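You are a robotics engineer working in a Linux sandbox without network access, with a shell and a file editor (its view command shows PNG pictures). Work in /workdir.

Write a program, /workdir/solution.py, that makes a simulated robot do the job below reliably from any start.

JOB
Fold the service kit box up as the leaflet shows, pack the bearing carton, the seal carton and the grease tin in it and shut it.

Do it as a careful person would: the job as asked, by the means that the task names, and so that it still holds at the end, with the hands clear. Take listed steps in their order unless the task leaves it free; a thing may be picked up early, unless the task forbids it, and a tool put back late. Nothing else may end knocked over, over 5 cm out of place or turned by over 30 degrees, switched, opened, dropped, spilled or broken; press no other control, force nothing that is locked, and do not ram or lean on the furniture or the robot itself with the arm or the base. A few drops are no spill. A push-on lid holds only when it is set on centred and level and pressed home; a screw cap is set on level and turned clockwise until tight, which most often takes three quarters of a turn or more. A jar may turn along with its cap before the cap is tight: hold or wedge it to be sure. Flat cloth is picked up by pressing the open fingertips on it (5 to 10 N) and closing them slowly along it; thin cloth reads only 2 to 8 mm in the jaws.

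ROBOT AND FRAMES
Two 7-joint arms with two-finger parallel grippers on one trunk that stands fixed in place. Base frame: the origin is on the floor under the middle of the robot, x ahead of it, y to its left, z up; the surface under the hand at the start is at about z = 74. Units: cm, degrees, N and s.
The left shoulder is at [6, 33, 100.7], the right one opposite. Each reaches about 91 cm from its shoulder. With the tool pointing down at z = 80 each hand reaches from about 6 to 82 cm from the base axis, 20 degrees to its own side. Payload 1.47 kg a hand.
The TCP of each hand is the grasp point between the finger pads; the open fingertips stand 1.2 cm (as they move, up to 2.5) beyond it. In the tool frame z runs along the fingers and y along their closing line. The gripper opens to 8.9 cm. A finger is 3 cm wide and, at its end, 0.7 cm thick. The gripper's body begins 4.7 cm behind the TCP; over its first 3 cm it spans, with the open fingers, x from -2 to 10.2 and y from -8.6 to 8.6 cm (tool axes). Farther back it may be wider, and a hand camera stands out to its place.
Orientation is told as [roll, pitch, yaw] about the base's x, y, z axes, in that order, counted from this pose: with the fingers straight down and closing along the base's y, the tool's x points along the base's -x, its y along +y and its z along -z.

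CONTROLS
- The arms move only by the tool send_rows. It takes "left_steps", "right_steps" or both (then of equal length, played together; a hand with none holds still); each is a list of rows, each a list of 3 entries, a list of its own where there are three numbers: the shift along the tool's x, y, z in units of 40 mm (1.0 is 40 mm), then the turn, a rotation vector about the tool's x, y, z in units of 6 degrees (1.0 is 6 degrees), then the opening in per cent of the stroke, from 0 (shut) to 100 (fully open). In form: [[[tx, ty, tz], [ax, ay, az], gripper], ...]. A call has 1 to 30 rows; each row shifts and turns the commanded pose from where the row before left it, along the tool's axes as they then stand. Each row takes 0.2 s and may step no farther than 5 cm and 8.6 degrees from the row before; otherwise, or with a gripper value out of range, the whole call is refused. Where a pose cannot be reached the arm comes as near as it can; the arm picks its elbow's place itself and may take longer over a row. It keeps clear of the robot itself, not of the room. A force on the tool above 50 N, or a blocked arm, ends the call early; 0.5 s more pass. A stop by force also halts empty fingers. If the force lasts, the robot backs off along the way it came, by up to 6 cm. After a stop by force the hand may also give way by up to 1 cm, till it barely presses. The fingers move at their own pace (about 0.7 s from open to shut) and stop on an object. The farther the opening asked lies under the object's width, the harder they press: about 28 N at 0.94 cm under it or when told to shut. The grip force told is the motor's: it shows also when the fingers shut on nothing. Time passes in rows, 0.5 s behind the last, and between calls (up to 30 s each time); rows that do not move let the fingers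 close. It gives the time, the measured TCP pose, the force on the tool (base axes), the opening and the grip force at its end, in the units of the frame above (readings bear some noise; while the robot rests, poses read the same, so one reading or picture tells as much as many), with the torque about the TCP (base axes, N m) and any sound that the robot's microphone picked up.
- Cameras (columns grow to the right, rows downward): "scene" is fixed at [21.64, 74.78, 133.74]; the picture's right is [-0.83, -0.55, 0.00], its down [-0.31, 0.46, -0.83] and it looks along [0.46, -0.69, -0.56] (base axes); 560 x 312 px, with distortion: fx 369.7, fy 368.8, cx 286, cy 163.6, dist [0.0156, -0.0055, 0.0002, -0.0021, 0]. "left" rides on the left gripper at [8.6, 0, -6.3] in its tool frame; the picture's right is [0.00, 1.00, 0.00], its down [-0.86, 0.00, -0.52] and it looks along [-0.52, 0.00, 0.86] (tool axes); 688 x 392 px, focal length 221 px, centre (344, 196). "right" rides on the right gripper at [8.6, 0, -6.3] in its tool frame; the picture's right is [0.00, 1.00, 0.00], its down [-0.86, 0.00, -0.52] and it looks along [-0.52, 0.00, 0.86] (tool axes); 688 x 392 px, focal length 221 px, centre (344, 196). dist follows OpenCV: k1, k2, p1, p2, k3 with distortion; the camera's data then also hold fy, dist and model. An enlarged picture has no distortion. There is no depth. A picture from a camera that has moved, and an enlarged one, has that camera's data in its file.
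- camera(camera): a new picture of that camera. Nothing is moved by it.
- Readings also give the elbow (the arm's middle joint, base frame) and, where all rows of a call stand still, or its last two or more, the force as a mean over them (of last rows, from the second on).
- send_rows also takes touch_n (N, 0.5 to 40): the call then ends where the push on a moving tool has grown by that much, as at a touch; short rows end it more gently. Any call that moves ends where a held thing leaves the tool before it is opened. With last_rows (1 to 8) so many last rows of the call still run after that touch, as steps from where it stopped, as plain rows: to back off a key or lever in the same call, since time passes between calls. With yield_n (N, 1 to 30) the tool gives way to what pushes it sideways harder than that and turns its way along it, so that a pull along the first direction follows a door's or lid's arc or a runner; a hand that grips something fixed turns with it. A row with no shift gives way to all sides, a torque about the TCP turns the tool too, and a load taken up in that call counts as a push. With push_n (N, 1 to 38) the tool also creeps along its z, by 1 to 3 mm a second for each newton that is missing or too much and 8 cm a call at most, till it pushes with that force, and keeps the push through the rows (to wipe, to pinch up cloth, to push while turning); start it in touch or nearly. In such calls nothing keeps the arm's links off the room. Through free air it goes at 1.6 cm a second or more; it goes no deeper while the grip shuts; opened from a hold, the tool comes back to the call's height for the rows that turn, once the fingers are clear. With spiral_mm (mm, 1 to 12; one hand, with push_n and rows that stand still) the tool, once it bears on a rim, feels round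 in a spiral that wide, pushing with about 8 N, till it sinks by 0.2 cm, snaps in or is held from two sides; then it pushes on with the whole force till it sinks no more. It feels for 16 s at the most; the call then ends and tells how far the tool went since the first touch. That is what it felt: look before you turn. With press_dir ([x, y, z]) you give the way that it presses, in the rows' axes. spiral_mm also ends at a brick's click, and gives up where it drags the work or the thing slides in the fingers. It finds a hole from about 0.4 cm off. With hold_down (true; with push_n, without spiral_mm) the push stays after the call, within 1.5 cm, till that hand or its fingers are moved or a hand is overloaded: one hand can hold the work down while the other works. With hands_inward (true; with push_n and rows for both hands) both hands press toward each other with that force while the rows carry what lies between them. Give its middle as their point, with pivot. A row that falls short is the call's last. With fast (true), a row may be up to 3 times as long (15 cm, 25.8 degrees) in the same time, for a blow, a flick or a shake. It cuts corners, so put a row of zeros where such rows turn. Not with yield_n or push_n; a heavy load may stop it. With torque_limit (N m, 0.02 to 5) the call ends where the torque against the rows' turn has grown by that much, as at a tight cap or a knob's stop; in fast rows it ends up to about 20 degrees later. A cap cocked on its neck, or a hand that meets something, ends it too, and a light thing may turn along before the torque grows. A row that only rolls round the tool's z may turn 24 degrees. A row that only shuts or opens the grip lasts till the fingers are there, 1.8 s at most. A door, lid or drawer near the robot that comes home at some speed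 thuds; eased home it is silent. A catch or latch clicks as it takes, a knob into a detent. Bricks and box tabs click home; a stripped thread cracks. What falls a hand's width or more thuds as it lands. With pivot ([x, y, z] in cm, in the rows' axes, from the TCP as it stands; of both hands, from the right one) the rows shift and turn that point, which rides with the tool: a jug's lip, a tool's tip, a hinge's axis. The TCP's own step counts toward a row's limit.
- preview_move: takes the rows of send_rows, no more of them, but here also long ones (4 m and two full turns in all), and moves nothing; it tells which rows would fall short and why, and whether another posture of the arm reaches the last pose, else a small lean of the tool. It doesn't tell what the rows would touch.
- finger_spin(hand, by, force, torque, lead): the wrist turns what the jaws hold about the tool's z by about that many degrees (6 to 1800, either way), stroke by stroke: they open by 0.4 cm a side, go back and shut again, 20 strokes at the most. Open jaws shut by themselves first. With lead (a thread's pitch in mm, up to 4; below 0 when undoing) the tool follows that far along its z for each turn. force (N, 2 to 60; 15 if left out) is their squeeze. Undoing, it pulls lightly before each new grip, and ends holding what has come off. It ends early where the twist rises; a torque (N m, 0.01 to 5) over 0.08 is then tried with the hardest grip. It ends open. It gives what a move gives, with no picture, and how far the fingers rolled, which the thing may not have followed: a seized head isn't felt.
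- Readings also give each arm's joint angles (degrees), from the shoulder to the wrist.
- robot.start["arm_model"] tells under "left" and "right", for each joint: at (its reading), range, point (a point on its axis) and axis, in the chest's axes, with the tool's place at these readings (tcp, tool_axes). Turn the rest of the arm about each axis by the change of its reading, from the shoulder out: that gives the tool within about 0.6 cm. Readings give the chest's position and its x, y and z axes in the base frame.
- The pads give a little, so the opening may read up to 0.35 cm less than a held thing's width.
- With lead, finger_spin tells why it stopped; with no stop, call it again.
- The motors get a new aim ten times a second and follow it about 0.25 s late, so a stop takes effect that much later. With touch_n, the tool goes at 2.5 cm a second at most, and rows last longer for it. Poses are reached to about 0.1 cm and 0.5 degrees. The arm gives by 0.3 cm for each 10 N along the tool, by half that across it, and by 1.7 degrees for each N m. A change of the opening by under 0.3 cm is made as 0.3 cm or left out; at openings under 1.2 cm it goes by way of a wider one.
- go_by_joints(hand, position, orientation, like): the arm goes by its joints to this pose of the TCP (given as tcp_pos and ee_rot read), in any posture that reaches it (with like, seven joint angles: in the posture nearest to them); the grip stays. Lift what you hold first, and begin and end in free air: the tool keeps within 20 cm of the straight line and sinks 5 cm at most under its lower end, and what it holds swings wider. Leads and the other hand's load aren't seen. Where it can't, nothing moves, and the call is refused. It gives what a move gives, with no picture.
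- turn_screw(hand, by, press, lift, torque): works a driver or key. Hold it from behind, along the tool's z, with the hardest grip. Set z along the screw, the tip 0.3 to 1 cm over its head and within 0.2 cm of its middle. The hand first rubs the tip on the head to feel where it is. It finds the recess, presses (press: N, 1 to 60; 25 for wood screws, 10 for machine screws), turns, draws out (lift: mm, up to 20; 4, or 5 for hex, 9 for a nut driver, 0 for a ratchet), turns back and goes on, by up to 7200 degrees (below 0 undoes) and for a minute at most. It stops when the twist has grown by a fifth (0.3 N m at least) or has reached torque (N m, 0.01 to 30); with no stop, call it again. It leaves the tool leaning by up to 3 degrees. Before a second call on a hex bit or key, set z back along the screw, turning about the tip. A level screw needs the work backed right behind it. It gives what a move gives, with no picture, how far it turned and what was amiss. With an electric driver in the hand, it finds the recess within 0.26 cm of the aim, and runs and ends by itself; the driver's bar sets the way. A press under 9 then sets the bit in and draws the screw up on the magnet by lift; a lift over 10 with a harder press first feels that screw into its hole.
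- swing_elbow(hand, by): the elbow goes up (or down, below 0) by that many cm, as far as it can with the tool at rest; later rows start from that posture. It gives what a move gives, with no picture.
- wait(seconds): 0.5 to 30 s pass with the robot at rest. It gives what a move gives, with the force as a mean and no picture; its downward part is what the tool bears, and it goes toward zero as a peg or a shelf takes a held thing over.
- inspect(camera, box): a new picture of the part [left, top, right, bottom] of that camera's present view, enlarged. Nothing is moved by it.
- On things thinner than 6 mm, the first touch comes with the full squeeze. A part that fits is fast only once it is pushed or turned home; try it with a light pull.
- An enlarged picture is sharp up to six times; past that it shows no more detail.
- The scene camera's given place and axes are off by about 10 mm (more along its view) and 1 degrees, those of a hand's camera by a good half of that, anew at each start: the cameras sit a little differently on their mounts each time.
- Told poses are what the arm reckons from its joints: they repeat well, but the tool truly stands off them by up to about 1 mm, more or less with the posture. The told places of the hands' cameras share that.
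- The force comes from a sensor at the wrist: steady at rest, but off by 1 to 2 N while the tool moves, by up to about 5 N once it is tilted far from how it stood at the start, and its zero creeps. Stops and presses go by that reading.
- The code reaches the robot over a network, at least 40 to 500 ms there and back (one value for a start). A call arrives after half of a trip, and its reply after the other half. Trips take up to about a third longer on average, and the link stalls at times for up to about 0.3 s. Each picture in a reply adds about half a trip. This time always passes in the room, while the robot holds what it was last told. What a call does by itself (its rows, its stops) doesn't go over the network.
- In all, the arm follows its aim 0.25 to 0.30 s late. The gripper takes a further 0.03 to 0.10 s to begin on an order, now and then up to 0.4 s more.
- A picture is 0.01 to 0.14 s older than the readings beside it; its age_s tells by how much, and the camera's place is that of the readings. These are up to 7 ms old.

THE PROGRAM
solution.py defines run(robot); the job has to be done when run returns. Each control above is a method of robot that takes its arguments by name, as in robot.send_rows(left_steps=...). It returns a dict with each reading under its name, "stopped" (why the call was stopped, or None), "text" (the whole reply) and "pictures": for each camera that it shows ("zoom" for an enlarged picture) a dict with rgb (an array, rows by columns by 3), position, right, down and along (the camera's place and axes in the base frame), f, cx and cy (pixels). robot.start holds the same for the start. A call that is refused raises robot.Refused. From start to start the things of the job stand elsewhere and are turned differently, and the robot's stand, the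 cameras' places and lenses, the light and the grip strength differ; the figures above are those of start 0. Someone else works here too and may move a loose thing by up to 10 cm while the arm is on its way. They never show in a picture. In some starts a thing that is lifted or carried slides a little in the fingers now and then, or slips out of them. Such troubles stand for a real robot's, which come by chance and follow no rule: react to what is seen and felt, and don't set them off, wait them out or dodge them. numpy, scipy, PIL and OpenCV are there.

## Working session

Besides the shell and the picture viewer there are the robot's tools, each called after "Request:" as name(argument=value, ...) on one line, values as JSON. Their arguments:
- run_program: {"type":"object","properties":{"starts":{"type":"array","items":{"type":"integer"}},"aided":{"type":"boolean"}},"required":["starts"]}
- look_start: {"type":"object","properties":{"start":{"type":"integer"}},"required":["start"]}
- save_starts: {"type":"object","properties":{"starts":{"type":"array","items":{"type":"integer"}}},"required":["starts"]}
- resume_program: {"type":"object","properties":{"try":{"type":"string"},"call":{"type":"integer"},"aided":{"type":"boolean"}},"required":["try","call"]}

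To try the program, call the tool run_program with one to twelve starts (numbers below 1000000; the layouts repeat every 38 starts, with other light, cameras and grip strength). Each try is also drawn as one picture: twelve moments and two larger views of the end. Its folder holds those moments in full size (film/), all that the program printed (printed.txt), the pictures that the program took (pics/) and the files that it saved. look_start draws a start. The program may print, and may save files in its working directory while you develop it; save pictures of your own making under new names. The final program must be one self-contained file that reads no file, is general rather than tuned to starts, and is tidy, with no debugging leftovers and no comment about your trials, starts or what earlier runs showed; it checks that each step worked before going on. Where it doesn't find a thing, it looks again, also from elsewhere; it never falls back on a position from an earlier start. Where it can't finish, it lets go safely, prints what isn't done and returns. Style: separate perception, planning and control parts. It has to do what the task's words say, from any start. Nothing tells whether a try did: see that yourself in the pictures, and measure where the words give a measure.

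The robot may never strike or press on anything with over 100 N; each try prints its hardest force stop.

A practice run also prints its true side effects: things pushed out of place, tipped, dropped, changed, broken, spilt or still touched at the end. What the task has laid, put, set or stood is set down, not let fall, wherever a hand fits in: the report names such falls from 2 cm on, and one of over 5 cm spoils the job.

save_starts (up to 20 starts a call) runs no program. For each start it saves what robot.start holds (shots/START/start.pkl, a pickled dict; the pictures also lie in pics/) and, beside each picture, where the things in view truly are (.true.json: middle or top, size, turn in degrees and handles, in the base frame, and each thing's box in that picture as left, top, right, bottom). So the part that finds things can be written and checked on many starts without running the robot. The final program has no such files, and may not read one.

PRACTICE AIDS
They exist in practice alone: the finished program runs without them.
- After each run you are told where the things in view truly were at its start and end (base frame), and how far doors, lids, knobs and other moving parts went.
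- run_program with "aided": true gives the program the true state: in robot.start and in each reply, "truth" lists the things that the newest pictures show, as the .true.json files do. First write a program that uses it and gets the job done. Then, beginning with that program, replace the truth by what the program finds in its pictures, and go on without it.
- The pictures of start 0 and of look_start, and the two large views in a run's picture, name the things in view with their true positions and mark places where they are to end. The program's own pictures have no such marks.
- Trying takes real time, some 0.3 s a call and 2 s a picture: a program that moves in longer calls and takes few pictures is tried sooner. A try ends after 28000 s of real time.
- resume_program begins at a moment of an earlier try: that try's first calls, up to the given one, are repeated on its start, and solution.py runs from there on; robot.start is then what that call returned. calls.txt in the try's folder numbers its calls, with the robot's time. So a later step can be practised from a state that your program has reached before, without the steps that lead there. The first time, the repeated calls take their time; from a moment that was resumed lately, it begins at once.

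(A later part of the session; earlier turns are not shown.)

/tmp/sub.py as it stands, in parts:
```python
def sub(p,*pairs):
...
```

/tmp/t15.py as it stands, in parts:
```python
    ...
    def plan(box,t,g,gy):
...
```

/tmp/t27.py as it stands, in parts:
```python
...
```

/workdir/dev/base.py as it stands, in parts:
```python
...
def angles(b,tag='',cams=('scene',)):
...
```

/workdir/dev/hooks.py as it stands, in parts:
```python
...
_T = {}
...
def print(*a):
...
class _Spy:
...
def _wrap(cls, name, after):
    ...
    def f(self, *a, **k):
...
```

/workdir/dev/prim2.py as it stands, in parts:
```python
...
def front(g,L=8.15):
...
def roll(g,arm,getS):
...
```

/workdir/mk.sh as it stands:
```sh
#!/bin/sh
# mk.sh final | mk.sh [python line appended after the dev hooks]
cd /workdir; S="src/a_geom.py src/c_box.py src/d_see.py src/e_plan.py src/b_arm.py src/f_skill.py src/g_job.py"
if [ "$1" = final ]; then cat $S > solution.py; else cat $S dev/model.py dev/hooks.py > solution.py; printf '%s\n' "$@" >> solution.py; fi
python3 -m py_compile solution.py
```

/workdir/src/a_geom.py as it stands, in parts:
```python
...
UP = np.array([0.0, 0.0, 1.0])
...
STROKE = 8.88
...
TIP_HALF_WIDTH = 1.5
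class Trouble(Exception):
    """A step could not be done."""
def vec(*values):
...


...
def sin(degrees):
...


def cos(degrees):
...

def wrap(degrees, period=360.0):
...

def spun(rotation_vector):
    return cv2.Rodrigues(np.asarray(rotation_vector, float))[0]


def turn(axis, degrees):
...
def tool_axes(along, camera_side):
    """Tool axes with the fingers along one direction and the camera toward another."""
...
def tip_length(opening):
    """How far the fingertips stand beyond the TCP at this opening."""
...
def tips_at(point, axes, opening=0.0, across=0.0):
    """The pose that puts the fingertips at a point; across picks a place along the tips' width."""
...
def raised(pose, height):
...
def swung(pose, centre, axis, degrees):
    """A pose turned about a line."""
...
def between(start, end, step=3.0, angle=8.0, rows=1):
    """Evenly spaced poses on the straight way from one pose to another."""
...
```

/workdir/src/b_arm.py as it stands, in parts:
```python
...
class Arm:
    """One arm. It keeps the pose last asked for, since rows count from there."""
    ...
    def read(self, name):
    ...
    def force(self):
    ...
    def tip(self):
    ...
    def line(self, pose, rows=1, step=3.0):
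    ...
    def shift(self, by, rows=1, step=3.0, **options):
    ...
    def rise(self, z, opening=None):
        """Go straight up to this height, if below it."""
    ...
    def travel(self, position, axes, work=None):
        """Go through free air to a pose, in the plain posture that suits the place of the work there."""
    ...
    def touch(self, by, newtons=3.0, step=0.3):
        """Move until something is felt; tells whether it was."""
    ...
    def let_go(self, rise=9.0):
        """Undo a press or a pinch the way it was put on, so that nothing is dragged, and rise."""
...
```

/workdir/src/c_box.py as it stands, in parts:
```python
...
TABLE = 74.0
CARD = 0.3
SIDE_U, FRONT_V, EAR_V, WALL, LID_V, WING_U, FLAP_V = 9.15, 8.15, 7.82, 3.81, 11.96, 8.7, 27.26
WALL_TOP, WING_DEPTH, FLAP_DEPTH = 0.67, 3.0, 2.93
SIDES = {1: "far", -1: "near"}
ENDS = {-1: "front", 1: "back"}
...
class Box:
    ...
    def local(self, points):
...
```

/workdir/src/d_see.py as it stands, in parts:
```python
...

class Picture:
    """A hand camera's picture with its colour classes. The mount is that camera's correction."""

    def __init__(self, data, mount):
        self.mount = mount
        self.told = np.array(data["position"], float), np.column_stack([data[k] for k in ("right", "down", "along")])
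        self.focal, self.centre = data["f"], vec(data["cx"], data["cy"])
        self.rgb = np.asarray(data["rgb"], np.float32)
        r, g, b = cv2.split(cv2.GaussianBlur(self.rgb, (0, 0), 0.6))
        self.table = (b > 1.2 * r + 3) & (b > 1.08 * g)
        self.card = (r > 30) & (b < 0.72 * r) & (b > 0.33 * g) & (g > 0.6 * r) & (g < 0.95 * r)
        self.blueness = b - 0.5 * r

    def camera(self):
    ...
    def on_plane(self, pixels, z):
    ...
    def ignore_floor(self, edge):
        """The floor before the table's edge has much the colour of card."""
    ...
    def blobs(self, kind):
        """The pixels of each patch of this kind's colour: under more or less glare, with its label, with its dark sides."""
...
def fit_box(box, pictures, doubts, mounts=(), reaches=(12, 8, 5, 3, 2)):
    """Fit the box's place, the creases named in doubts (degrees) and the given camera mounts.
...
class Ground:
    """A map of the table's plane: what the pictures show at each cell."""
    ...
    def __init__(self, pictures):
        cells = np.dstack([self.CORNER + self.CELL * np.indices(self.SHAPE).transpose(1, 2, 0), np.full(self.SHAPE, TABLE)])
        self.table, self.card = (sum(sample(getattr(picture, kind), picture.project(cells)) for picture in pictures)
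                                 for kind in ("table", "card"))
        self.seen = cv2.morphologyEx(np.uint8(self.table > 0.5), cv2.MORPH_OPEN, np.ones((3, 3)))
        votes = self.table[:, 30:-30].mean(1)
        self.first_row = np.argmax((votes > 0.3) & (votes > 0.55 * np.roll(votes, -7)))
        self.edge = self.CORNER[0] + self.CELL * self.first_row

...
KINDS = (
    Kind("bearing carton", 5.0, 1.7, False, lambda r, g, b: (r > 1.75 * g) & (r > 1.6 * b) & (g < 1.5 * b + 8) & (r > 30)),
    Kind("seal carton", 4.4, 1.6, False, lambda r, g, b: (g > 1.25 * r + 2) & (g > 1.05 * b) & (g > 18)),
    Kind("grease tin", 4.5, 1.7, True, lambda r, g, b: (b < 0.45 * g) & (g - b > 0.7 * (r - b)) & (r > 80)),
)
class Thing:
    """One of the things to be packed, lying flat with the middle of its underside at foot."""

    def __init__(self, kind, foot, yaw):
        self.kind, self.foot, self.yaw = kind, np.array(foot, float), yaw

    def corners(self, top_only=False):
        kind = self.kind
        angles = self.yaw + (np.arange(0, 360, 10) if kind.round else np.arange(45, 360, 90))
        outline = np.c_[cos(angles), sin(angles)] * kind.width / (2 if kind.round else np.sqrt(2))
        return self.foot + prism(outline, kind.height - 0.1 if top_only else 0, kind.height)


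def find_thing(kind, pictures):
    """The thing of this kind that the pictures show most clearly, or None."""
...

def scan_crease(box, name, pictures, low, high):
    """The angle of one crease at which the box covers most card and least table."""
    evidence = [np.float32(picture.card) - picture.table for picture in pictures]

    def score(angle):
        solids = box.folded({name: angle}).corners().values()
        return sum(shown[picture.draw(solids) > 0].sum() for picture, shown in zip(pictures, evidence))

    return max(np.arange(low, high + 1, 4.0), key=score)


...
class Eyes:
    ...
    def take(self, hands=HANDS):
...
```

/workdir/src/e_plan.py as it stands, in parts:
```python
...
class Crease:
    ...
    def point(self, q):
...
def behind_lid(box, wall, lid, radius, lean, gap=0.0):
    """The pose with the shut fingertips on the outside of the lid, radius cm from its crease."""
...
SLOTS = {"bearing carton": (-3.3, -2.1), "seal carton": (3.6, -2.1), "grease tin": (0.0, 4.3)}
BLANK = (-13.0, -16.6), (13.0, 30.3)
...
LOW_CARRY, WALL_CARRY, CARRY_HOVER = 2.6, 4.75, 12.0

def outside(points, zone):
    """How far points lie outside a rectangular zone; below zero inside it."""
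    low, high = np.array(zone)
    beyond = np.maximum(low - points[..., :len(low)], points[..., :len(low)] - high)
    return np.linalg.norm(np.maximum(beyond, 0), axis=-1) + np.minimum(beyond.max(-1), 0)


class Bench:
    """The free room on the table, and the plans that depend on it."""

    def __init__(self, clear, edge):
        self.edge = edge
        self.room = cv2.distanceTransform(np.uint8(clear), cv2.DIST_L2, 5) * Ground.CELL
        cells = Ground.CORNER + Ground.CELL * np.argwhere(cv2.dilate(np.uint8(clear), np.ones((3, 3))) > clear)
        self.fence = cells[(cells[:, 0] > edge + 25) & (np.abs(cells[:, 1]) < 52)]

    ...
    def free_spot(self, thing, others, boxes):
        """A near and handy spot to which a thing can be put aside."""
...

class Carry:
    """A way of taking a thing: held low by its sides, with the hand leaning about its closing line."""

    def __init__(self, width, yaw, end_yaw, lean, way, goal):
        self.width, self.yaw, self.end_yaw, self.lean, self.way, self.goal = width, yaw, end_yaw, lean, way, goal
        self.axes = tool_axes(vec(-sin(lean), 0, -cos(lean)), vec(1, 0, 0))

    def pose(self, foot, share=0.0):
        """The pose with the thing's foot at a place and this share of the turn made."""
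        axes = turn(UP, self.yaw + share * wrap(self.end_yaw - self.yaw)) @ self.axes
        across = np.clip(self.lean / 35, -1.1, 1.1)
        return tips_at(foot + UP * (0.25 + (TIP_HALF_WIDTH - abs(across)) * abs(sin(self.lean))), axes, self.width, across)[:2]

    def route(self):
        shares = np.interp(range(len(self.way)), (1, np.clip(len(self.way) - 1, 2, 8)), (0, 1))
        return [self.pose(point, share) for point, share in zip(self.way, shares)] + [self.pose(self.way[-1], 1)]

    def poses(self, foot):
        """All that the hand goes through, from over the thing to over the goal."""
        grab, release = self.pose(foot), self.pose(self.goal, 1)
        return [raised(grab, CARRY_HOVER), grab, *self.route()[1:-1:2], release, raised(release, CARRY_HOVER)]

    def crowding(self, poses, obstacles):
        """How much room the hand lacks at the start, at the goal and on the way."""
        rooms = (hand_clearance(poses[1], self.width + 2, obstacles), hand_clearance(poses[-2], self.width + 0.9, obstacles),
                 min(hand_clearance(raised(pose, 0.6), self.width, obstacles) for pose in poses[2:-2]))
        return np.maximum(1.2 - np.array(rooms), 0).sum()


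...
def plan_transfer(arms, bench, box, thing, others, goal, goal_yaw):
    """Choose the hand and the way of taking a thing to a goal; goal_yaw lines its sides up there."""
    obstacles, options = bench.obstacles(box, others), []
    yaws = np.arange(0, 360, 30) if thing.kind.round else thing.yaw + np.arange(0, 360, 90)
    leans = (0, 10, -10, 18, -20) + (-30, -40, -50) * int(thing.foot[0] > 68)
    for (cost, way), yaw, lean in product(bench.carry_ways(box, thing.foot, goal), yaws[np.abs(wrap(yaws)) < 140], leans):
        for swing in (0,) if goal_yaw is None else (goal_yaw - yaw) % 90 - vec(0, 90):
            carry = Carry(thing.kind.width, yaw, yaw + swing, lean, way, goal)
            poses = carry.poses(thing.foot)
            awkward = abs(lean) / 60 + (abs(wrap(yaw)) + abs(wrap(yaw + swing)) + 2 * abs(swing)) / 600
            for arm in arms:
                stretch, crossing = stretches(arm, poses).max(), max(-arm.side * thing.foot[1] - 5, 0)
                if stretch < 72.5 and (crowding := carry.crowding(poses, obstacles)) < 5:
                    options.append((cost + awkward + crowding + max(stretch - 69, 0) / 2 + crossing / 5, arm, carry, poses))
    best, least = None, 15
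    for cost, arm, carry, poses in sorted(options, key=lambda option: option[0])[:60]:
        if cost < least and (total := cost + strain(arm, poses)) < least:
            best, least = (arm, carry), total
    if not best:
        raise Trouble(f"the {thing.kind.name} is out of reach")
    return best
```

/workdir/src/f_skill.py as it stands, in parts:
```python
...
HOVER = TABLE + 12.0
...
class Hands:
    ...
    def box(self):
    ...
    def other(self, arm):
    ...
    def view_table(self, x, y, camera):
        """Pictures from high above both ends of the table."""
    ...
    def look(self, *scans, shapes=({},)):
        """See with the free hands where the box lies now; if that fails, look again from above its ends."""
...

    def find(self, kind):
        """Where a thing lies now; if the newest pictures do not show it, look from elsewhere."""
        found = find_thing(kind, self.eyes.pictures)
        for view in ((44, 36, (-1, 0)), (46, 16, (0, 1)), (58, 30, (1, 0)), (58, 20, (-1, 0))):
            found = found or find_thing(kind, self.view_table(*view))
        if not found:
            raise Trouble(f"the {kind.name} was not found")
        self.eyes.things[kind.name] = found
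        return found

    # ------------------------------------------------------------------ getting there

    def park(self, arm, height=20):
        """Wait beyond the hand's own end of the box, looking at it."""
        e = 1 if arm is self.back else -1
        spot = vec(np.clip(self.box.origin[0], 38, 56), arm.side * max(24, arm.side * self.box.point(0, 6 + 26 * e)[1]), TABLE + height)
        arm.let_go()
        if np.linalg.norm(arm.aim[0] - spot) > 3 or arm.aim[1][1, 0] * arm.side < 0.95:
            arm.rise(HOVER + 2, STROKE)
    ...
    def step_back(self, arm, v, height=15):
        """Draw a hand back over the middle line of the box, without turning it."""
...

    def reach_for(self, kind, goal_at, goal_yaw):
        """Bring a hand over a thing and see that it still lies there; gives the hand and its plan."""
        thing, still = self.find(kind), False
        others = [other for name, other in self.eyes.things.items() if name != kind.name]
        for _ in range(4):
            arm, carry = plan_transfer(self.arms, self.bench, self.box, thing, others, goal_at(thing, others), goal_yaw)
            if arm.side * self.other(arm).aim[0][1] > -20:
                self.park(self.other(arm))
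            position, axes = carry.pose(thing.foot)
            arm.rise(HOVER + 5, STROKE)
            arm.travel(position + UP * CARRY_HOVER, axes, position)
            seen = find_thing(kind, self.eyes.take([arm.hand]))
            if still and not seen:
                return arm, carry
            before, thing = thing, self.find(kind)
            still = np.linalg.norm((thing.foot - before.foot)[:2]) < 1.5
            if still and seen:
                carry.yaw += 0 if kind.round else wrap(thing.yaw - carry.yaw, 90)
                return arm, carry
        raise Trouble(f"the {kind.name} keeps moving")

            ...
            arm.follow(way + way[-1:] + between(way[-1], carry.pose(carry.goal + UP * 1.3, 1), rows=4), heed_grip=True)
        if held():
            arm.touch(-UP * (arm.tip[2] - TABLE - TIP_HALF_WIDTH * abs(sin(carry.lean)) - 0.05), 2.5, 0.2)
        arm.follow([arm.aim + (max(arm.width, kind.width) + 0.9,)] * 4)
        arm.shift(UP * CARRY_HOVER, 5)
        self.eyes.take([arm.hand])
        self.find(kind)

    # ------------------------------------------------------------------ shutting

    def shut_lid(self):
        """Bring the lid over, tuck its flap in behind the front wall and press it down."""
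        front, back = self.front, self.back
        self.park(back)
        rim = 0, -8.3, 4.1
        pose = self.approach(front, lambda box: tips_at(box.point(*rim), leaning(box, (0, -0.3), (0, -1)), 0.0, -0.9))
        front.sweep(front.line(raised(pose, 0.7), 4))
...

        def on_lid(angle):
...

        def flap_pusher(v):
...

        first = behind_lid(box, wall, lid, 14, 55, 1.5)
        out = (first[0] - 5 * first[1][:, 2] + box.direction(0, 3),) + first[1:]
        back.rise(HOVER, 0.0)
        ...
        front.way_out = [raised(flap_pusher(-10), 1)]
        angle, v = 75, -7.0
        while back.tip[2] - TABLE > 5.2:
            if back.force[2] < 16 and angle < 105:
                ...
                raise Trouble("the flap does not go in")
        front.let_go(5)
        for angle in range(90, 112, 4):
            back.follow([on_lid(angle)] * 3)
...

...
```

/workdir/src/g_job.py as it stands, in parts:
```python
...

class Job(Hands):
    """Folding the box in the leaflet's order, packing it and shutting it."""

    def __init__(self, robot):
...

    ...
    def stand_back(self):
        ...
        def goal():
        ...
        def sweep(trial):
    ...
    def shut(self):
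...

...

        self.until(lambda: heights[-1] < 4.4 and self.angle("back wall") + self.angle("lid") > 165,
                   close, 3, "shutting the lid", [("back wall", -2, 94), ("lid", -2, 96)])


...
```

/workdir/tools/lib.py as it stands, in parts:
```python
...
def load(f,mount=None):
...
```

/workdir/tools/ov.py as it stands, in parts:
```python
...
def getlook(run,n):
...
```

```bash
cd /workdir && sed -n 14,34p runs/067_start34/dev.txt | cut -c1-200; python3 /tmp/t27.py 067_start34:201 067_start34:204 067_start37:208
```

```text
  look@155  (143, 5) [-0.09  0.05  0.01] fS=40/43
overbend@163 fS 150 28 12  | fS=96 
  look@165  (152, 16) [-0.08  0.05  0.11] fS=96/96 fFE=-49/-45 fBE=-44/-45
tip_over@184 nS 36  | nS=15 
  look@192  (326, 29) [-0.08 -0.01  0.13] nS=4/15
  look@201 BAD (55, 101) [ 0.2   0.16 -0.2 ]
  look@202 BAD (54, 104) [ 0.2   0.16 -0.2 ]
  look@204 BAD (75, 80) [ 0.2   0.16 -0.2 ]
raising the near side: the box does not look as it should
  look@211  (333, 34) [-0.09 -0.03  0.27] nS=9/10
lift@224 nS 6  | nS=43 
  look@226  (136, 14) [-0.04  0.03  0.21] nS=43/43
overbend@234 nS 150 28 12  | nS=96 
  look@236  (155, 19) [-0.1   0.05  0.18] nS=98/96 nFE=-44/-45 nBE=-45/-45
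== fold the ears in @236 t=410.5
fold_ear@255 1 -1 158  | fS=83 nS=96 fFE=83 nFE=-45 fBE=-45 nBE=-45 
  look@260  (246, 24) [0.03 0.02 0.46] fS=91/91
  ear fFE=84/83
  look@264  (184, 37) [0.09 0.17 0.23]
fold_ear@271 1 1 158  | fS=83 nS=96 fFE=83 nFE=-45 fBE=82 nBE=-45 
  look@276  (229, 25) [ 0.01 -0.06  0.48] fS=91/91
067_start34:201 53 102 {}
067_start34:204 77 79 {}
067_start37:208 196 92 {'near front ear': (-50, -45)}
```

View /workdir/v/m.png

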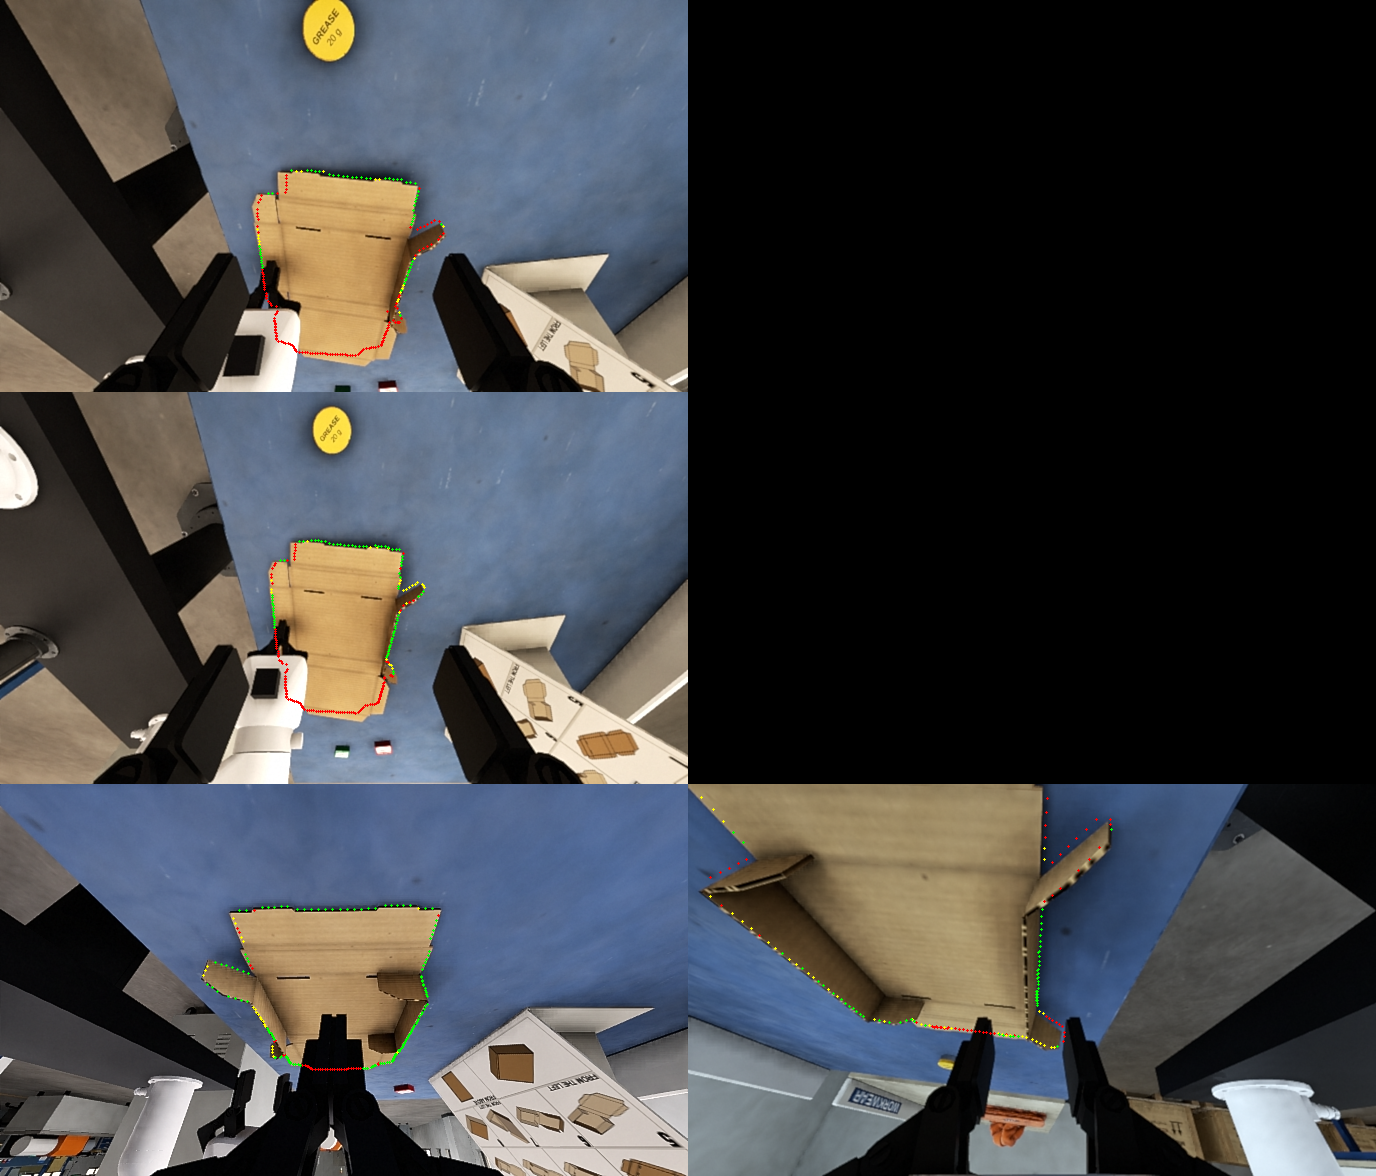

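```bash
cd /workdir && cat /tmp/sub.py; cp -r src /tmp/src_067; python3 - <<'E'
exec(open('/tmp/sub.py').read())
sub('src/d_see.py',
('''class Picture:''','''def balanced(rgb, table=(73, 96, 130)):
    """A picture with most of its colour cast taken out, going by the blue of the table."""
    r, g, b = cv2.split(rgb)
    blue = (b > 1.3 * r + 10) & (b > 1.1 * g)
    gain = (table / np.median(rgb[blue] + 0.5, axis=0)) ** 0.6 if blue.mean() > 0.05 else np.ones(3)
    return rgb * np.float32(gain / gain.mean())


class Picture:'''),
('''self.rgb = np.asarray(data["rgb"], np.float32)''','''self.rgb = balanced(np.asarray(data["rgb"], np.float32))'''),
('''(b > 1.2 * r + 3) & (b > 1.08 * g)''','''(b > 1.2 * r + 4) & (b > 1.08 * g)'''),
('''        self.first_row = np.argmax((votes > 0.3) & (votes > 0.55 * np.roll(votes, -7)))
''','''        rise = votes[33:123] - votes[27:117]
        row = 30 + np.argmax(rise >= 0.6 * rise.max())
        self.first_row = row + np.argmax(votes[row:] >= 0.5 * votes[row + 6])
'''))
E
cat > /tmp/t32.py <<'E'
exec(open('/workdir/tools/lib.py').read())
import re
for d in sorted(glob.glob('/workdir/runs/06[2-57]_*')):
    try: l=[x for x in open(d+'/dev.txt') if x.startswith('survey')][0]
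    except Exception: continue
    fs=sorted((x for x in glob.glob(d+'/pics/*.png') if 'scene' not in x),key=lambda x:int(x.split('/')[-1].split('_')[0]))[:8]
    P=[load(x,np.zeros(6)) for x in fs]
    print(d.split('/')[-1], re.search(r'edge (\S+)',l).group(1), [float(Ground(P[:k]).edge) for k in (2,6,8)], end=' | ')
E
python3 /tmp/t32.py
```

```text
def sub(p,*pairs):
    s=open(p).read()
    for a,b in pairs:
        if isinstance(a,tuple): a=s[s.index(a[0]):s.index(a[1])] if a[1] else s[s.index(a[0]):]
        assert a in s,a
        s=s.replace(a,b,1)
    open(p,'w').write(s)
062_start0 40.5 [40.0, 40.5, 40.0] | 062_start10 35.5 [35.0, 35.0, 35.0] | 062_start15 25.5 [26.5, 25.5, 25.5] | 062_start23 20.0 [29.0, 20.0, 20.0] | 062_start26 30.5 [31.5, 31.0, 31.0] | 062_start4 40.0 [40.0, 40.0, 40.0] | 063_start1 35.5 [36.0, 35.0, 35.0] | 063_start16 40.0 [39.0, 40.0, 40.0] | 063_start24 20.5 [22.5, 19.5, 19.5] | 063_start29 20.0 [30.0, 20.0, 20.0] | 063_start30 40.0 [39.5, 40.0, 40.0] | 063_start53 25.5 [25.5, 25.0, 25.0] | 063_start61 20.0 [30.0, 21.0, 21.0] | 063_start9 30.5 [31.5, 30.5, 30.5] | 064_start1 35.5 [36.0, 35.0, 35.0] | 064_start18 35.5 [34.5, 36.0, 35.5] | 064_start19 35.5 [35.5, 35.5, 35.5] | 064_start28 40.0 [39.5, 40.0, 39.5] | 064_start30 40.0 [39.5, 40.0, 40.0] | 064_start36 30.5 [31.5, 30.0, 30.0] | 064_start53 25.5 [25.5, 25.0, 25.0] | 064_start7 30.5 [30.0, 30.5, 30.5] | 065_start11 35.5 [35.0, 35.0, 35.0] | 065_start12 35.5 [34.5, 36.0, 35.5] | 065_start13 35.5 [35.0, 35.0, 35.0] | 065_start14 35.5 [35.0, 35.0, 35.0] | 065_start17 35.5 [36.0, 35.0, 35.5] | 065_start2 40.5 [39.5, 40.5, 40.0] | 065_start20 40.0 [40.0, 40.0, 40.0] | 065_start3 40.5 [40.5, 40.0, 40.0] | 065_start5 35.5 [35.5, 35.5, 35.5] | 065_start6 35.5 [36.0, 35.5, 35.5] | 065_start7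 30.5 [30.0, 30.5, 30.5] | 065_start8 40.5 [40.0, 40.0, 40.0] | 067_start15 25.5 [26.5, 25.5, 25.5] | 067_start17 35.5 [36.0, 35.0, 35.5] | 067_start21 40.5 [40.5, 40.0, 40.0] | 067_start22 0.0 [35.0, 35.5, 35.5] | 067_start25 40.0 [39.5, 40.5, 40.0] | 067_start27 30.5 [30.5, 30.5, 30.5] | 067_start31 35.0 [35.0, 35.0, 35.0] | 067_start32 35.5 [36.0, 35.5, 35.5] | 067_start34 35.5 [35.0, 35.0, 35.0] | 067_start35 30.5 [30.5, 30.0, 30.0] | 067_start37 16.0 [35.5, 35.0, 35.5] | 067_start4 40.0 [40.0, 40.5, 40.0] | 
```

```bash
cd /workdir && nproc && cat > /tmp/t33.py <<'E'
import os; os.environ['OMP_NUM_THREADS']='1'; os.environ['OPENBLAS_NUM_THREADS']='1'
exec(open('/workdir/tools/ov.py').read().split("if __name__")[0])
from multiprocessing import Pool
cv2.setNumThreads(1)
plain=balanced
def one(f):
    global balanced
    run=f.split('/')[-2]; n=int(f[-8:-4]); out=[]
    for bal in (lambda x:x, plain):
        balanced=bal
        try: b,t,P,sc=getlook(run,n)
        except Exception as e: return None
        L=pickle.load(open(f,'rb'))
        for p in P: p.ignore_floor(max(L[10]['edge'],19))
        doubts = {name: 4.0 for name, angle in b.angles.items() if angle and "ear" not in name and name not in L[10]['fixed']}
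        c,g,bad=fit_box(b,P,doubts,reaches=(16,10,6,3,2))
        th=[find_thing(k,P) for k in KINDS]
        e=[np.nan if x is None else np.linalg.norm((x.foot-L[4][k.name][0])[:2]) if k.name in L[4] else 0 for x,k in zip(th,KINDS)]
        out.append([g,bad,np.linalg.norm((c.place-t.place)[:2]),*e])
    return run,n,out
fs=[f for f in sorted(glob.glob('/workdir/runs/06[57]_*/look*.pkl')) if 'start22' not in f][::4]
R=[r for r in Pool(6).map(one,fs) if r]
A=np.array([r[2] for r in R]); np.set_printoptions(precision=2,suppress=True,linewidth=200)
for i in (0,1):
    a=A[:,i]; print(len(a),'good',a[:,0].mean(),'bad',a[:,1].mean(),'fail',(a[:,1]>0.35*a[:,0]).sum(),'err',np.percentile(a[:,2],[50,90,99]),'found',(~np.isnan(a[:,3:])).sum(0),'>1.5',(a[:,3:]>1.5).sum(0))
for r,a in zip(R,A):
    if ((a[1,3:]>1.5)&~(a[0,3:]>1.5)).any(): print(r[:2],a[0,3:],a[1,3:])
E
time python3 /tmp/t33.py
```

```text
2
390 good 256.37692307692305 bad 20.18974358974359 fail 6 err [0.13 0.23 0.39] found [207 191 194] >1.5 [65 55  1]
390 good 255.14102564102564 bad 20.8025641025641 fail 6 err [0.13 0.23 0.41] found [201 187 196] >1.5 [59 57  1]
('065_start11', 135) [0.88 1.63 0.19] [2.01 2.38 0.2 ]
('065_start11', 261) [ nan 1.36 0.17] [ nan 2.1  0.25]
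('065_start11', 447) [ nan 1.38 0.16] [ nan 2.01 0.23]
('065_start14', 114) [ nan  nan 0.17] [ nan 2.3  0.16]
('065_start14', 141) [0.2   nan 0.14] [0.66 2.13 0.14]
('065_start2', 29) [0.85 1.84 0.19] [1.53 1.84 0.19]
('065_start2', 591) [0.49  nan 0.2 ] [0.49 1.78 0.2 ]
('065_start6', 380) [ nan 1.38 0.2 ] [ nan 1.54 0.28]
('065_start7', 161) [0.22  nan 0.12] [0.22 2.33 0.12]
('067_start15', 234) [2.32 0.49 0.16] [ nan 2.8  0.16]
real	6m8.965s
user	11m56.509s
sys	0m6.195s
```

```bash
cd /workdir && cat > /tmp/t34.py <<'E'
import os; os.environ['OMP_NUM_THREADS']='1'; os.environ['OPENBLAS_NUM_THREADS']='1'
exec(open('/workdir/tools/ov.py').read().split("if __name__")[0])
from multiprocessing import Pool
cv2.setNumThreads(1)
def one(f):
    run=f.split('/')[-2]; n=int(f[-8:-4])
    b,t,P,sc=getlook(run,n); L=pickle.load(open(f,'rb')); out=[]
    for k in KINDS[:2]:
        x=find_thing(k,P)
        if x is not None and k.name in L[4]: out.append((run,n,k.name[0],float(np.linalg.norm((x.foot-L[4][k.name][0])[:2])),x.foot.round(1),L[4][k.name][0].round(1)))
    return out
fs=[f for f in sorted(glob.glob('/workdir/runs/067_*/look*.pkl')) if 'start22' not in f][::5]
R=sum(Pool(2).map(one,fs),[])
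print(np.percentile([r[3] for r in R],[50,75,90,95,99]))
for r in R:
    if r[3]>3.5: print(r)
E
time python3 /tmp/t34.py
```

```text
[0.59418292 2.05636137 2.55452905 3.32866169 3.83796887]
('067_start34', 202, 'b', 3.6800841311420323, array([ 66. , -40.2,  74.1]), array([ 66.1, -43.9,  74. ]))
('067_start34', 264, 's', 4.408636190700394, array([ 53.3, -51. ,  73.7]), array([ 54. , -46.7,  74. ]))
('067_start34', 537, 'b', 3.5649638454971604, array([ 66. , -40.3,  74.2]), array([ 66.1, -43.9,  74. ]))
('067_start37', 91, 'b', 3.8434509264844445, array([ 71.2, -44.7,  73.9]), array([ 72.7, -48.2,  73.9]))
('067_start37', 302, 'b', 3.829745795078292, array([ 71.3, -44.7,  73.9]), array([ 72.7, -48.2,  73.9]))
real	1m5.900s
user	2m6.103s
sys	0m1.533s
```

```bash
cd /workdir && python3 - <<'E'
exec(open('/tmp/sub.py').read())
sub('src/f_skill.py',
(('''        angle, v = 75, -7.0
''','''        front.let_go(5)
'''),'''        for v in (-7.0, -6.7, -6.4, -6.1):
            back.sweep([on_lid(77)] * 3)
            front.sweep(front.line(flap_pusher(v), 3))
            for angle in range(79, 108, 4):
                back.sweep([on_lid(angle)] * 3)
                if flap_is_in() or back.force[2] > 13:
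                    break
            if not flap_is_in():
                front.sweep(front.line(flap_pusher(v - 0.7), 7))
            if flap_is_in():
                break
        else:
            raise Trouble("the flap does not go in")
'''),
('''        first = behind_lid(box, wall, lid, 14, 55, 1.5)
''','''        def flap_is_in():
            return back.tip[2] - TABLE < 5.2

        first = behind_lid(box, wall, lid, 14, 55, 1.5)
'''))
sub('src/g_job.py',
('''                   close, 3, "shutting the lid", [("back wall", -2, 94), ("lid", -2, 96)])''',
'''                   close, 4, "shutting the lid", [("back wall", -2, 94), ("lid", -2, 96)], LID_SHAPES)'''),
('''

class Job(Hands):''','''LID_SHAPES = [dict(zip(("back wall", "lid", "flap"), angles)) for angles in ((20, 0, 45), (42, 35, 55), (88, 92, 87))]


class Job(Hands):'''))
E
grep -n "drop\|truth" runs/066_start12/dev.txt | cut -c1-330; ls runs/066_start12/pics/*.png | sed 's/.*\///' | tr '\n' ' '; cat tools/res.py
```

```text
2:drop b 1.0 -0.0 [-2.1 -7.8  7.3]
4:truth 527 {'name': 'bearing carton', 'centre': [51.3, -16.0, 76.5], 'size': [5.0, 5.0, 1.7], 'yaw': -90.0, 'tilt': 90, 'foot_top_z': [74.0, 79.0]} [ -1.8 -10.5   2.5]
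5:drop s 0.3 -0.5 [ 0.7 -7.3  7.3]
7:truth 545 {'name': 'seal carton', 'centre': [52.0, -15.1, 74.8], 'size': [4.4, 4.4, 1.6], 'yaw': -18.0, 'tilt': 0, 'foot_top_z': [74.0, 75.6]} [-1.1 -9.6  0.8]
8:drop g 0.5 -0.3 [8.4 4.4 7.6]
10:truth 580 {'name': 'grease tin', 'centre': [61.6, -0.7, 76.5], 'size': [4.5, 4.5, 1.7], 'yaw': -85.0, 'tilt': 88, 'foot_top_z': [73.4, 79.6]} [8.7 4.7 2.5]
543_right.png 547_left.png 548_right.png 550_right.png 557_right.png 562_left.png 563_right.png 567_left.png 568_right.png 571_left.png 572_right.png 575_left.png 576_right.png 580_left.png 581_right.png 584_right.png 587_right.png 595_right.png 599_left.png 600_right.png 604_left.png 612_left.png 618_left.png 619_right.png 622_left.png 623_right.png 626_left.png 627_right.png 630_left.png 631_right.png 635_left.png 636_right.png # res.py run look FIRST LAST [more lines]: build solution.py to resume at that look
import sys,glob,pickle,subprocess
run,n=sys.argv[1],int(sys.argv[2])
d=f'/workdir/runs/{run}' if '_' in run else glob.glob(f'/workdir/runs/{int(run):03d}_*')[0]
st=pickle.load(open(f'{d}/look{n:04d}.pkl','rb'))[10]
subprocess.run(['/workdir/mk.sh',f"RESUME='{pickle.dumps(st).hex()}'; N0={n}; FIRST={sys.argv[3]}; LAST={sys.argv[4]}",*sys.argv[5:]],check=True); print(d.split('/')[-1],n)
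```

```bash
cd /workdir && python3 - <<'E'
import cv2,numpy as np
d='runs/066_start12/pics/'
fs=['557_right','562_left','563_right','567_left','568_right','572_right','612_left','618_left','619_right','622_left','623_right','627_right']
ims=[cv2.resize(cv2.imread(d+f+'.png'),None,fx=.7,fy=.7) for f in fs]
for i,f in zip(ims,fs): cv2.putText(i,f,(5,15),0,.5,(255,255,255))
cv2.imwrite('v/m.png',np.vstack([np.hstack(ims[i:i+3]) for i in range(0,12,3)]))
E
cat runs/066_start12/dev.txt | cut -c1-200
```

```text
  look@495  (480, 10) [ 0.1  -0.03 -0.32] FL=34/44
drop b 1.0 -0.0 [-2.1 -7.8  7.3]
T the bearing carton was not found
truth 527 {'name': 'bearing carton', 'centre': [51.3, -16.0, 76.5], 'size': [5.0, 5.0, 1.7], 'yaw': -90.0, 'tilt': 90, 'foot_top_z': [74.0, 79.0]} [ -1.8 -10.5   2.5]
drop s 0.3 -0.5 [ 0.7 -7.3  7.3]
transfer@540 s 1  |  
truth 545 {'name': 'seal carton', 'centre': [52.0, -15.1, 74.8], 'size': [4.4, 4.4, 1.6], 'yaw': -18.0, 'tilt': 0, 'foot_top_z': [74.0, 75.6]} [-1.1 -9.6  0.8]
drop g 0.5 -0.3 [8.4 4.4 7.6]
T the grease tin was not found
truth 580 {'name': 'grease tin', 'centre': [61.6, -0.7, 76.5], 'size': [4.5, 4.5, 1.7], 'yaw': -85.0, 'tilt': 88, 'foot_top_z': [73.4, 79.6]} [8.7 4.7 2.5]
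The box is folded, packed and shut.
end fS=89 nS=90 fFE=90 nFE=90 fBE=82 nBE=84 FW=89 WT=91 IW=88 BW=20 fW=100 nW=101 FL=44 cpu 15
```

View /workdir/v/m.png

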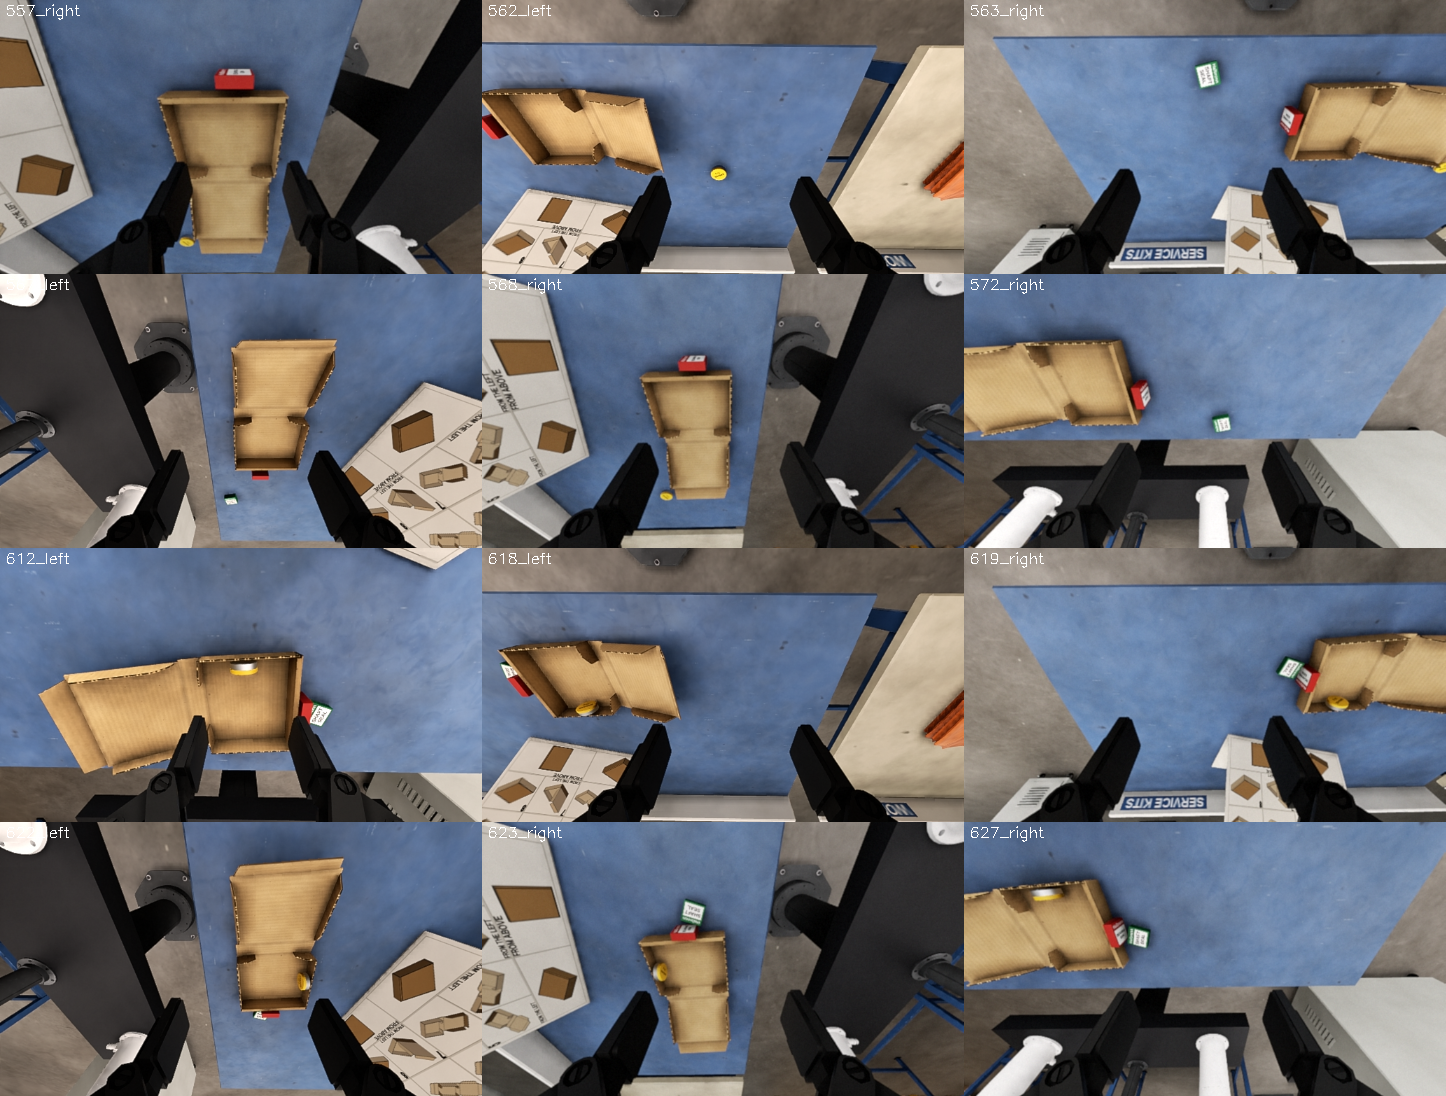

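```bash
cd /workdir && python3 - <<'E'
exec(open('/tmp/sub.py').read())
sub('src/a_geom.py',
('''def spun(rotation_vector):''','''def outside(points, zone):
    """How far points lie outside a rectangular zone; below zero inside it."""
    low, high = np.array(zone)
    beyond = np.maximum(low - points[..., :len(low)], points[..., :len(low)] - high)
    return np.linalg.norm(np.maximum(beyond, 0), axis=-1) + np.minimum(beyond.max(-1), 0)


def spun(rotation_vector):'''))
sub('src/e_plan.py',
(('''def outside(points, zone):''','''class Bench:'''),''),
(('''class Carry:''','''    def route(self):'''),'''class Carry:
    """A way of taking a thing: held low by its sides, with the hand leaning about its closing line."""

    def __init__(self, thing, yaw, end_yaw, lean, way, goal):
        self.thing, self.yaw, self.end_yaw, self.lean, self.way, self.goal = thing, yaw, end_yaw, lean, way, goal
        self.width = thing.kind.width
        self.axes = tool_axes(vec(-sin(lean), 0, -cos(lean)), vec(1, 0, 0))

    def pose(self, foot, share=0.0):
        """The pose with the thing's foot at a place and this share of the turn made."""
        axes = turn(UP, self.yaw + share * wrap(self.end_yaw - self.yaw)) @ self.axes
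        across = np.clip(self.lean / 35, -1.1, 1.1)
        height = 1.4 if self.thing.on_edge else 0.25 + (TIP_HALF_WIDTH - abs(across)) * abs(sin(self.lean))
        return tips_at(foot + UP * height, axes, self.width, across)[:2]

    def landing(self):
        """The pose just over the goal. A thing on its edge is tipped there so far that it will lie top up."""
        pose, yaw = self.pose(self.goal + UP * 1.3, 1), self.thing.yaw
        return swung(pose, pose[0], vec(sin(yaw), -cos(yaw), 0), 34 * self.thing.on_edge)

'''),
('''*self.route()[1:-1:2], release, raised(release, CARRY_HOVER)]''','''*self.route()[1:-1:2], release, raised(release, CARRY_HOVER)]'''),
('''        grab, release = self.pose(foot), self.pose(self.goal, 1)
''','''        grab, release = self.pose(foot), raised(self.landing(), -1.3)
'''),
('''    for (cost, way), yaw, lean in product(''','''    if thing.on_edge:
        yaws, leans = thing.yaw + vec(0, 180), (0,)
    for (cost, way), yaw, lean in product('''),
('''Carry(thing.kind.width, yaw,''','''Carry(thing, yaw,'''))
sub('src/c_box.py',
('''SIDES = {1:''','''WALLS = (-SIDE_U, -EAR_V), (SIDE_U, FRONT_V)
SIDES = {1:'''))
sub('src/d_see.py',
('''    """One of the things to be packed, lying flat with the middle of its underside at foot."""

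    def __init__(self, kind, foot, yaw):
        self.kind, self.foot, self.yaw = kind, np.array(foot, float), yaw
''','''    """One of the things to be packed, with the middle of its underside at foot. On its edge, its top faces along yaw."""

    def __init__(self, kind, foot, yaw, on_edge=False):
        self.kind, self.foot, self.yaw, self.on_edge = kind, np.array(foot, float), yaw, on_edge
'''),
('''def scan_crease(''','''def find_on_edge(kind, pictures, box):
    """A thing that has tumbled off a wall and stands beside it; its foot is put where fingers clear that wall."""
    def from_walls(point):
        return abs(outside(box.local(point), WALLS))

    patches = []
    for picture in pictures:
        for pixels in picture.blobs(kind):
            centre, size, angle = cv2.minAreaRect(np.float32(picture.on_plane(pixels, TABLE + 4)[:, :2]))
            if 3.5 < max(size) < 9 and from_walls(vec(*centre, TABLE)) < 9:
                aslant = np.linalg.norm(centre - picture.camera()[0][:2])
                patches.append((aslant + min(size), vec(*centre, TABLE), angle + 90 * (size[0] > size[1])))
    if not patches:
        raise Trouble(f"the {kind.name} was not found")
    _, centre, yaw = min(patches, key=lambda patch: patch[0])
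    yaw = max(yaw, yaw + 180, key=lambda yaw: from_walls(centre + vec(cos(yaw), sin(yaw), 0)))
    return Thing(kind, centre + max(2.2 - from_walls(centre), 0) * vec(cos(yaw), sin(yaw), 0), yaw, on_edge=True)


def scan_crease('''))
sub('src/f_skill.py',
(('''    def find(self, kind):''','''    # ------------------------------------------------------------------ getting there'''),'''    def find(self, kind):
        """Where a thing lies now. If the newest pictures do not show it, look from elsewhere; it may be on its edge."""
        for trial in range(4):
            if trial:
                self.lay_flat(kind)
            found = find_thing(kind, self.eyes.pictures)
            for view in ((44, 36, (-1, 0)), (46, 16, (0, 1)), (58, 30, (1, 0)), (58, 20, (-1, 0))):
                found = found or find_thing(kind, self.view_table(*view))
            if found:
                self.eyes.things[kind.name] = found
                return found
        raise Trouble(f"the {kind.name} was not found")

'''),
(('''    def reach_for(self''','''    # ------------------------------------------------------------------ shutting'''),'''    def hover_over(self, thing, goal_at, goal_yaw=None, back=0.0):
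        """Plan how to take a thing and bring the hand over it, back cm away from its camera; gives hand and plan."""
        others = [other for name, other in self.eyes.things.items() if name != thing.kind.name]
        arm, carry = plan_transfer(self.arms, self.bench, self.box, thing, others, goal_at(thing, others), goal_yaw)
        if arm.side * self.other(arm).aim[0][1] > -20:
            self.park(self.other(arm))
        position, axes = carry.pose(thing.foot)
        arm.rise(HOVER + 5, STROKE)
        arm.travel(position + UP * CARRY_HOVER - back * axes[:, 0], axes, position)
        return arm, carry

    def reach_for(self, kind, goal_at, goal_yaw):
        """Bring a hand over a thing and see that it still lies there; gives the hand and its plan."""
        thing, still = self.find(kind), False
        for _ in range(4):
            arm, carry = self.hover_over(thing, goal_at, goal_yaw)
            seen = find_thing(kind, self.eyes.take([arm.hand]))
            if still and not seen:
                return arm, carry
            before, thing = thing, self.find(kind)
            still = np.linalg.norm((thing.foot - before.foot)[:2]) < 1.5
            if still and seen:
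                carry.yaw += 0 if kind.round else wrap(thing.yaw - carry.yaw, 90)
                carry.thing = thing
                return arm, carry
        raise Trouble(f"the {kind.name} keeps moving")

    def carry_over(self, arm, carry):
        """Carry a thing low over the table to its goal and set it down there, unless it is lost on the way."""
        def held():
            return abs(arm.width - carry.width) < 0.45

        foot = carry.thing.foot
        foot = vec(*foot[:2], TABLE + CARD * (outside(self.box.local(foot), BLANK) < -2))
        if np.linalg.norm(foot - carry.goal) < 0.8:
            return
        grab, opening = carry.pose(foot), carry.width + 2 + carry.thing.on_edge
        arm.sweep(arm.line(raised(grab, 5) + (opening,), 4))
        if not arm.follow(arm.line(raised(grab, 0.1), 12), touch_n=6.0):
            arm.follow([grab + (carry.width - 0.6,)] * 5)
        if held():
            way = [raised(grab, z) for z in np.linspace(0.3, carry.way[0][2] - foot[2], 4)] + carry.route()
            arm.follow(way + way[-1:] + between(way[-1], carry.landing(), rows=4), heed_grip=True)
        if held():
            arm.touch(-UP * (arm.tip[2] - TABLE - TIP_HALF_WIDTH * abs(arm.aim[1][2, 0]) - 0.05), 2.5, 0.2)
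        arm.follow([arm.aim + (max(arm.width, carry.width) + 0.9,)] * 4)
        arm.shift(UP * CARRY_HOVER, 5)
        self.eyes.take([arm.hand])

    def transfer(self, kind, goal_at, goal_yaw=None):
        """Move a thing to the place that goal_at(thing, others) gives, and see where it has got to."""
        self.carry_over(*self.reach_for(kind, goal_at, goal_yaw))
        self.find(kind)

    def lay_flat(self, kind):
        """Take a thing that stands on its edge by a wall and lay it down on the free table."""
        self.look()
        for back in (8.6, 8.6, 0.0):
            thing = find_on_edge(kind, self.eyes.pictures, self.box)
            arm, carry = self.hover_over(thing, lambda thing, others: self.bench.free_spot(thing, others, [self.box]), None, back)
            if back:
                self.eyes.take([arm.hand])
        self.carry_over(arm, carry)

'''))
E
cat > dev/drop.py <<'E'
def _drops(j, plan):
    kinds = {k.name[0]: k for k in KINDS}
    plain = Arm.follow
    _wrap(Hands, 'hover_over', lambda j, o, t, *a, **k: t.on_edge and print('hover', j.eyes.robot.n, j.box.local(t.foot).round(1), round(t.yaw), o[0].hand, round(o[1].yaw), o[1].goal, _tell(j, t.kind)))
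    for key, offset in plan:
        kind = kinds[key]
        def follow(arm, way, heed_grip=False, **o):
            if not heed_grip: return plain(arm, way, **o)
            Arm.follow = plain
            way = [p for a, b in zip([arm.aim] + way, way) for p in between(a, b, 0.5, 8.4)]
            d = [outside(j.box.local(p[0] + p[1][:, 2] * tip_length(4.6)), WALLS) for p in way]
            i = next(i for i, x in enumerate(d) if x < offset)
            print('drop', key, offset, round(d[i], 1), j.box.local(way[i][0]).round(1))
            return plain(arm, way[:i:3] + [way[i][:2]] + [way[i][:2] + (kind.width + 0.9,)] * 4)
        Arm.follow = follow
        try: j.transfer(kind, lambda thing, others: j.box.point(*SLOTS[kind.name], CARD), j.box.place[2])
        except Trouble as t: print('T', t)
        Arm.follow = plain
        j.stand_back(); j.step_back(j.front, -6, 20); j.look()
        print('truth', j.eyes.robot.n, _tell(j, kind))
def _tell(j, kind):
    t = _T.get(kind.name); return t and (j.box.local(np.array(t['centre'])).round(1), t['yaw'], t.get('tilt'))
E
python3 tools/res.py 065_start12 490 6 99 "$(cat dev/drop.py)" "SETUP = lambda j: (j.stand_back(), j.look(), _drops(j, [('b',0.3),('s',-0.8),('g',-0.2)]))"
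```

```text
065_start12 490
```

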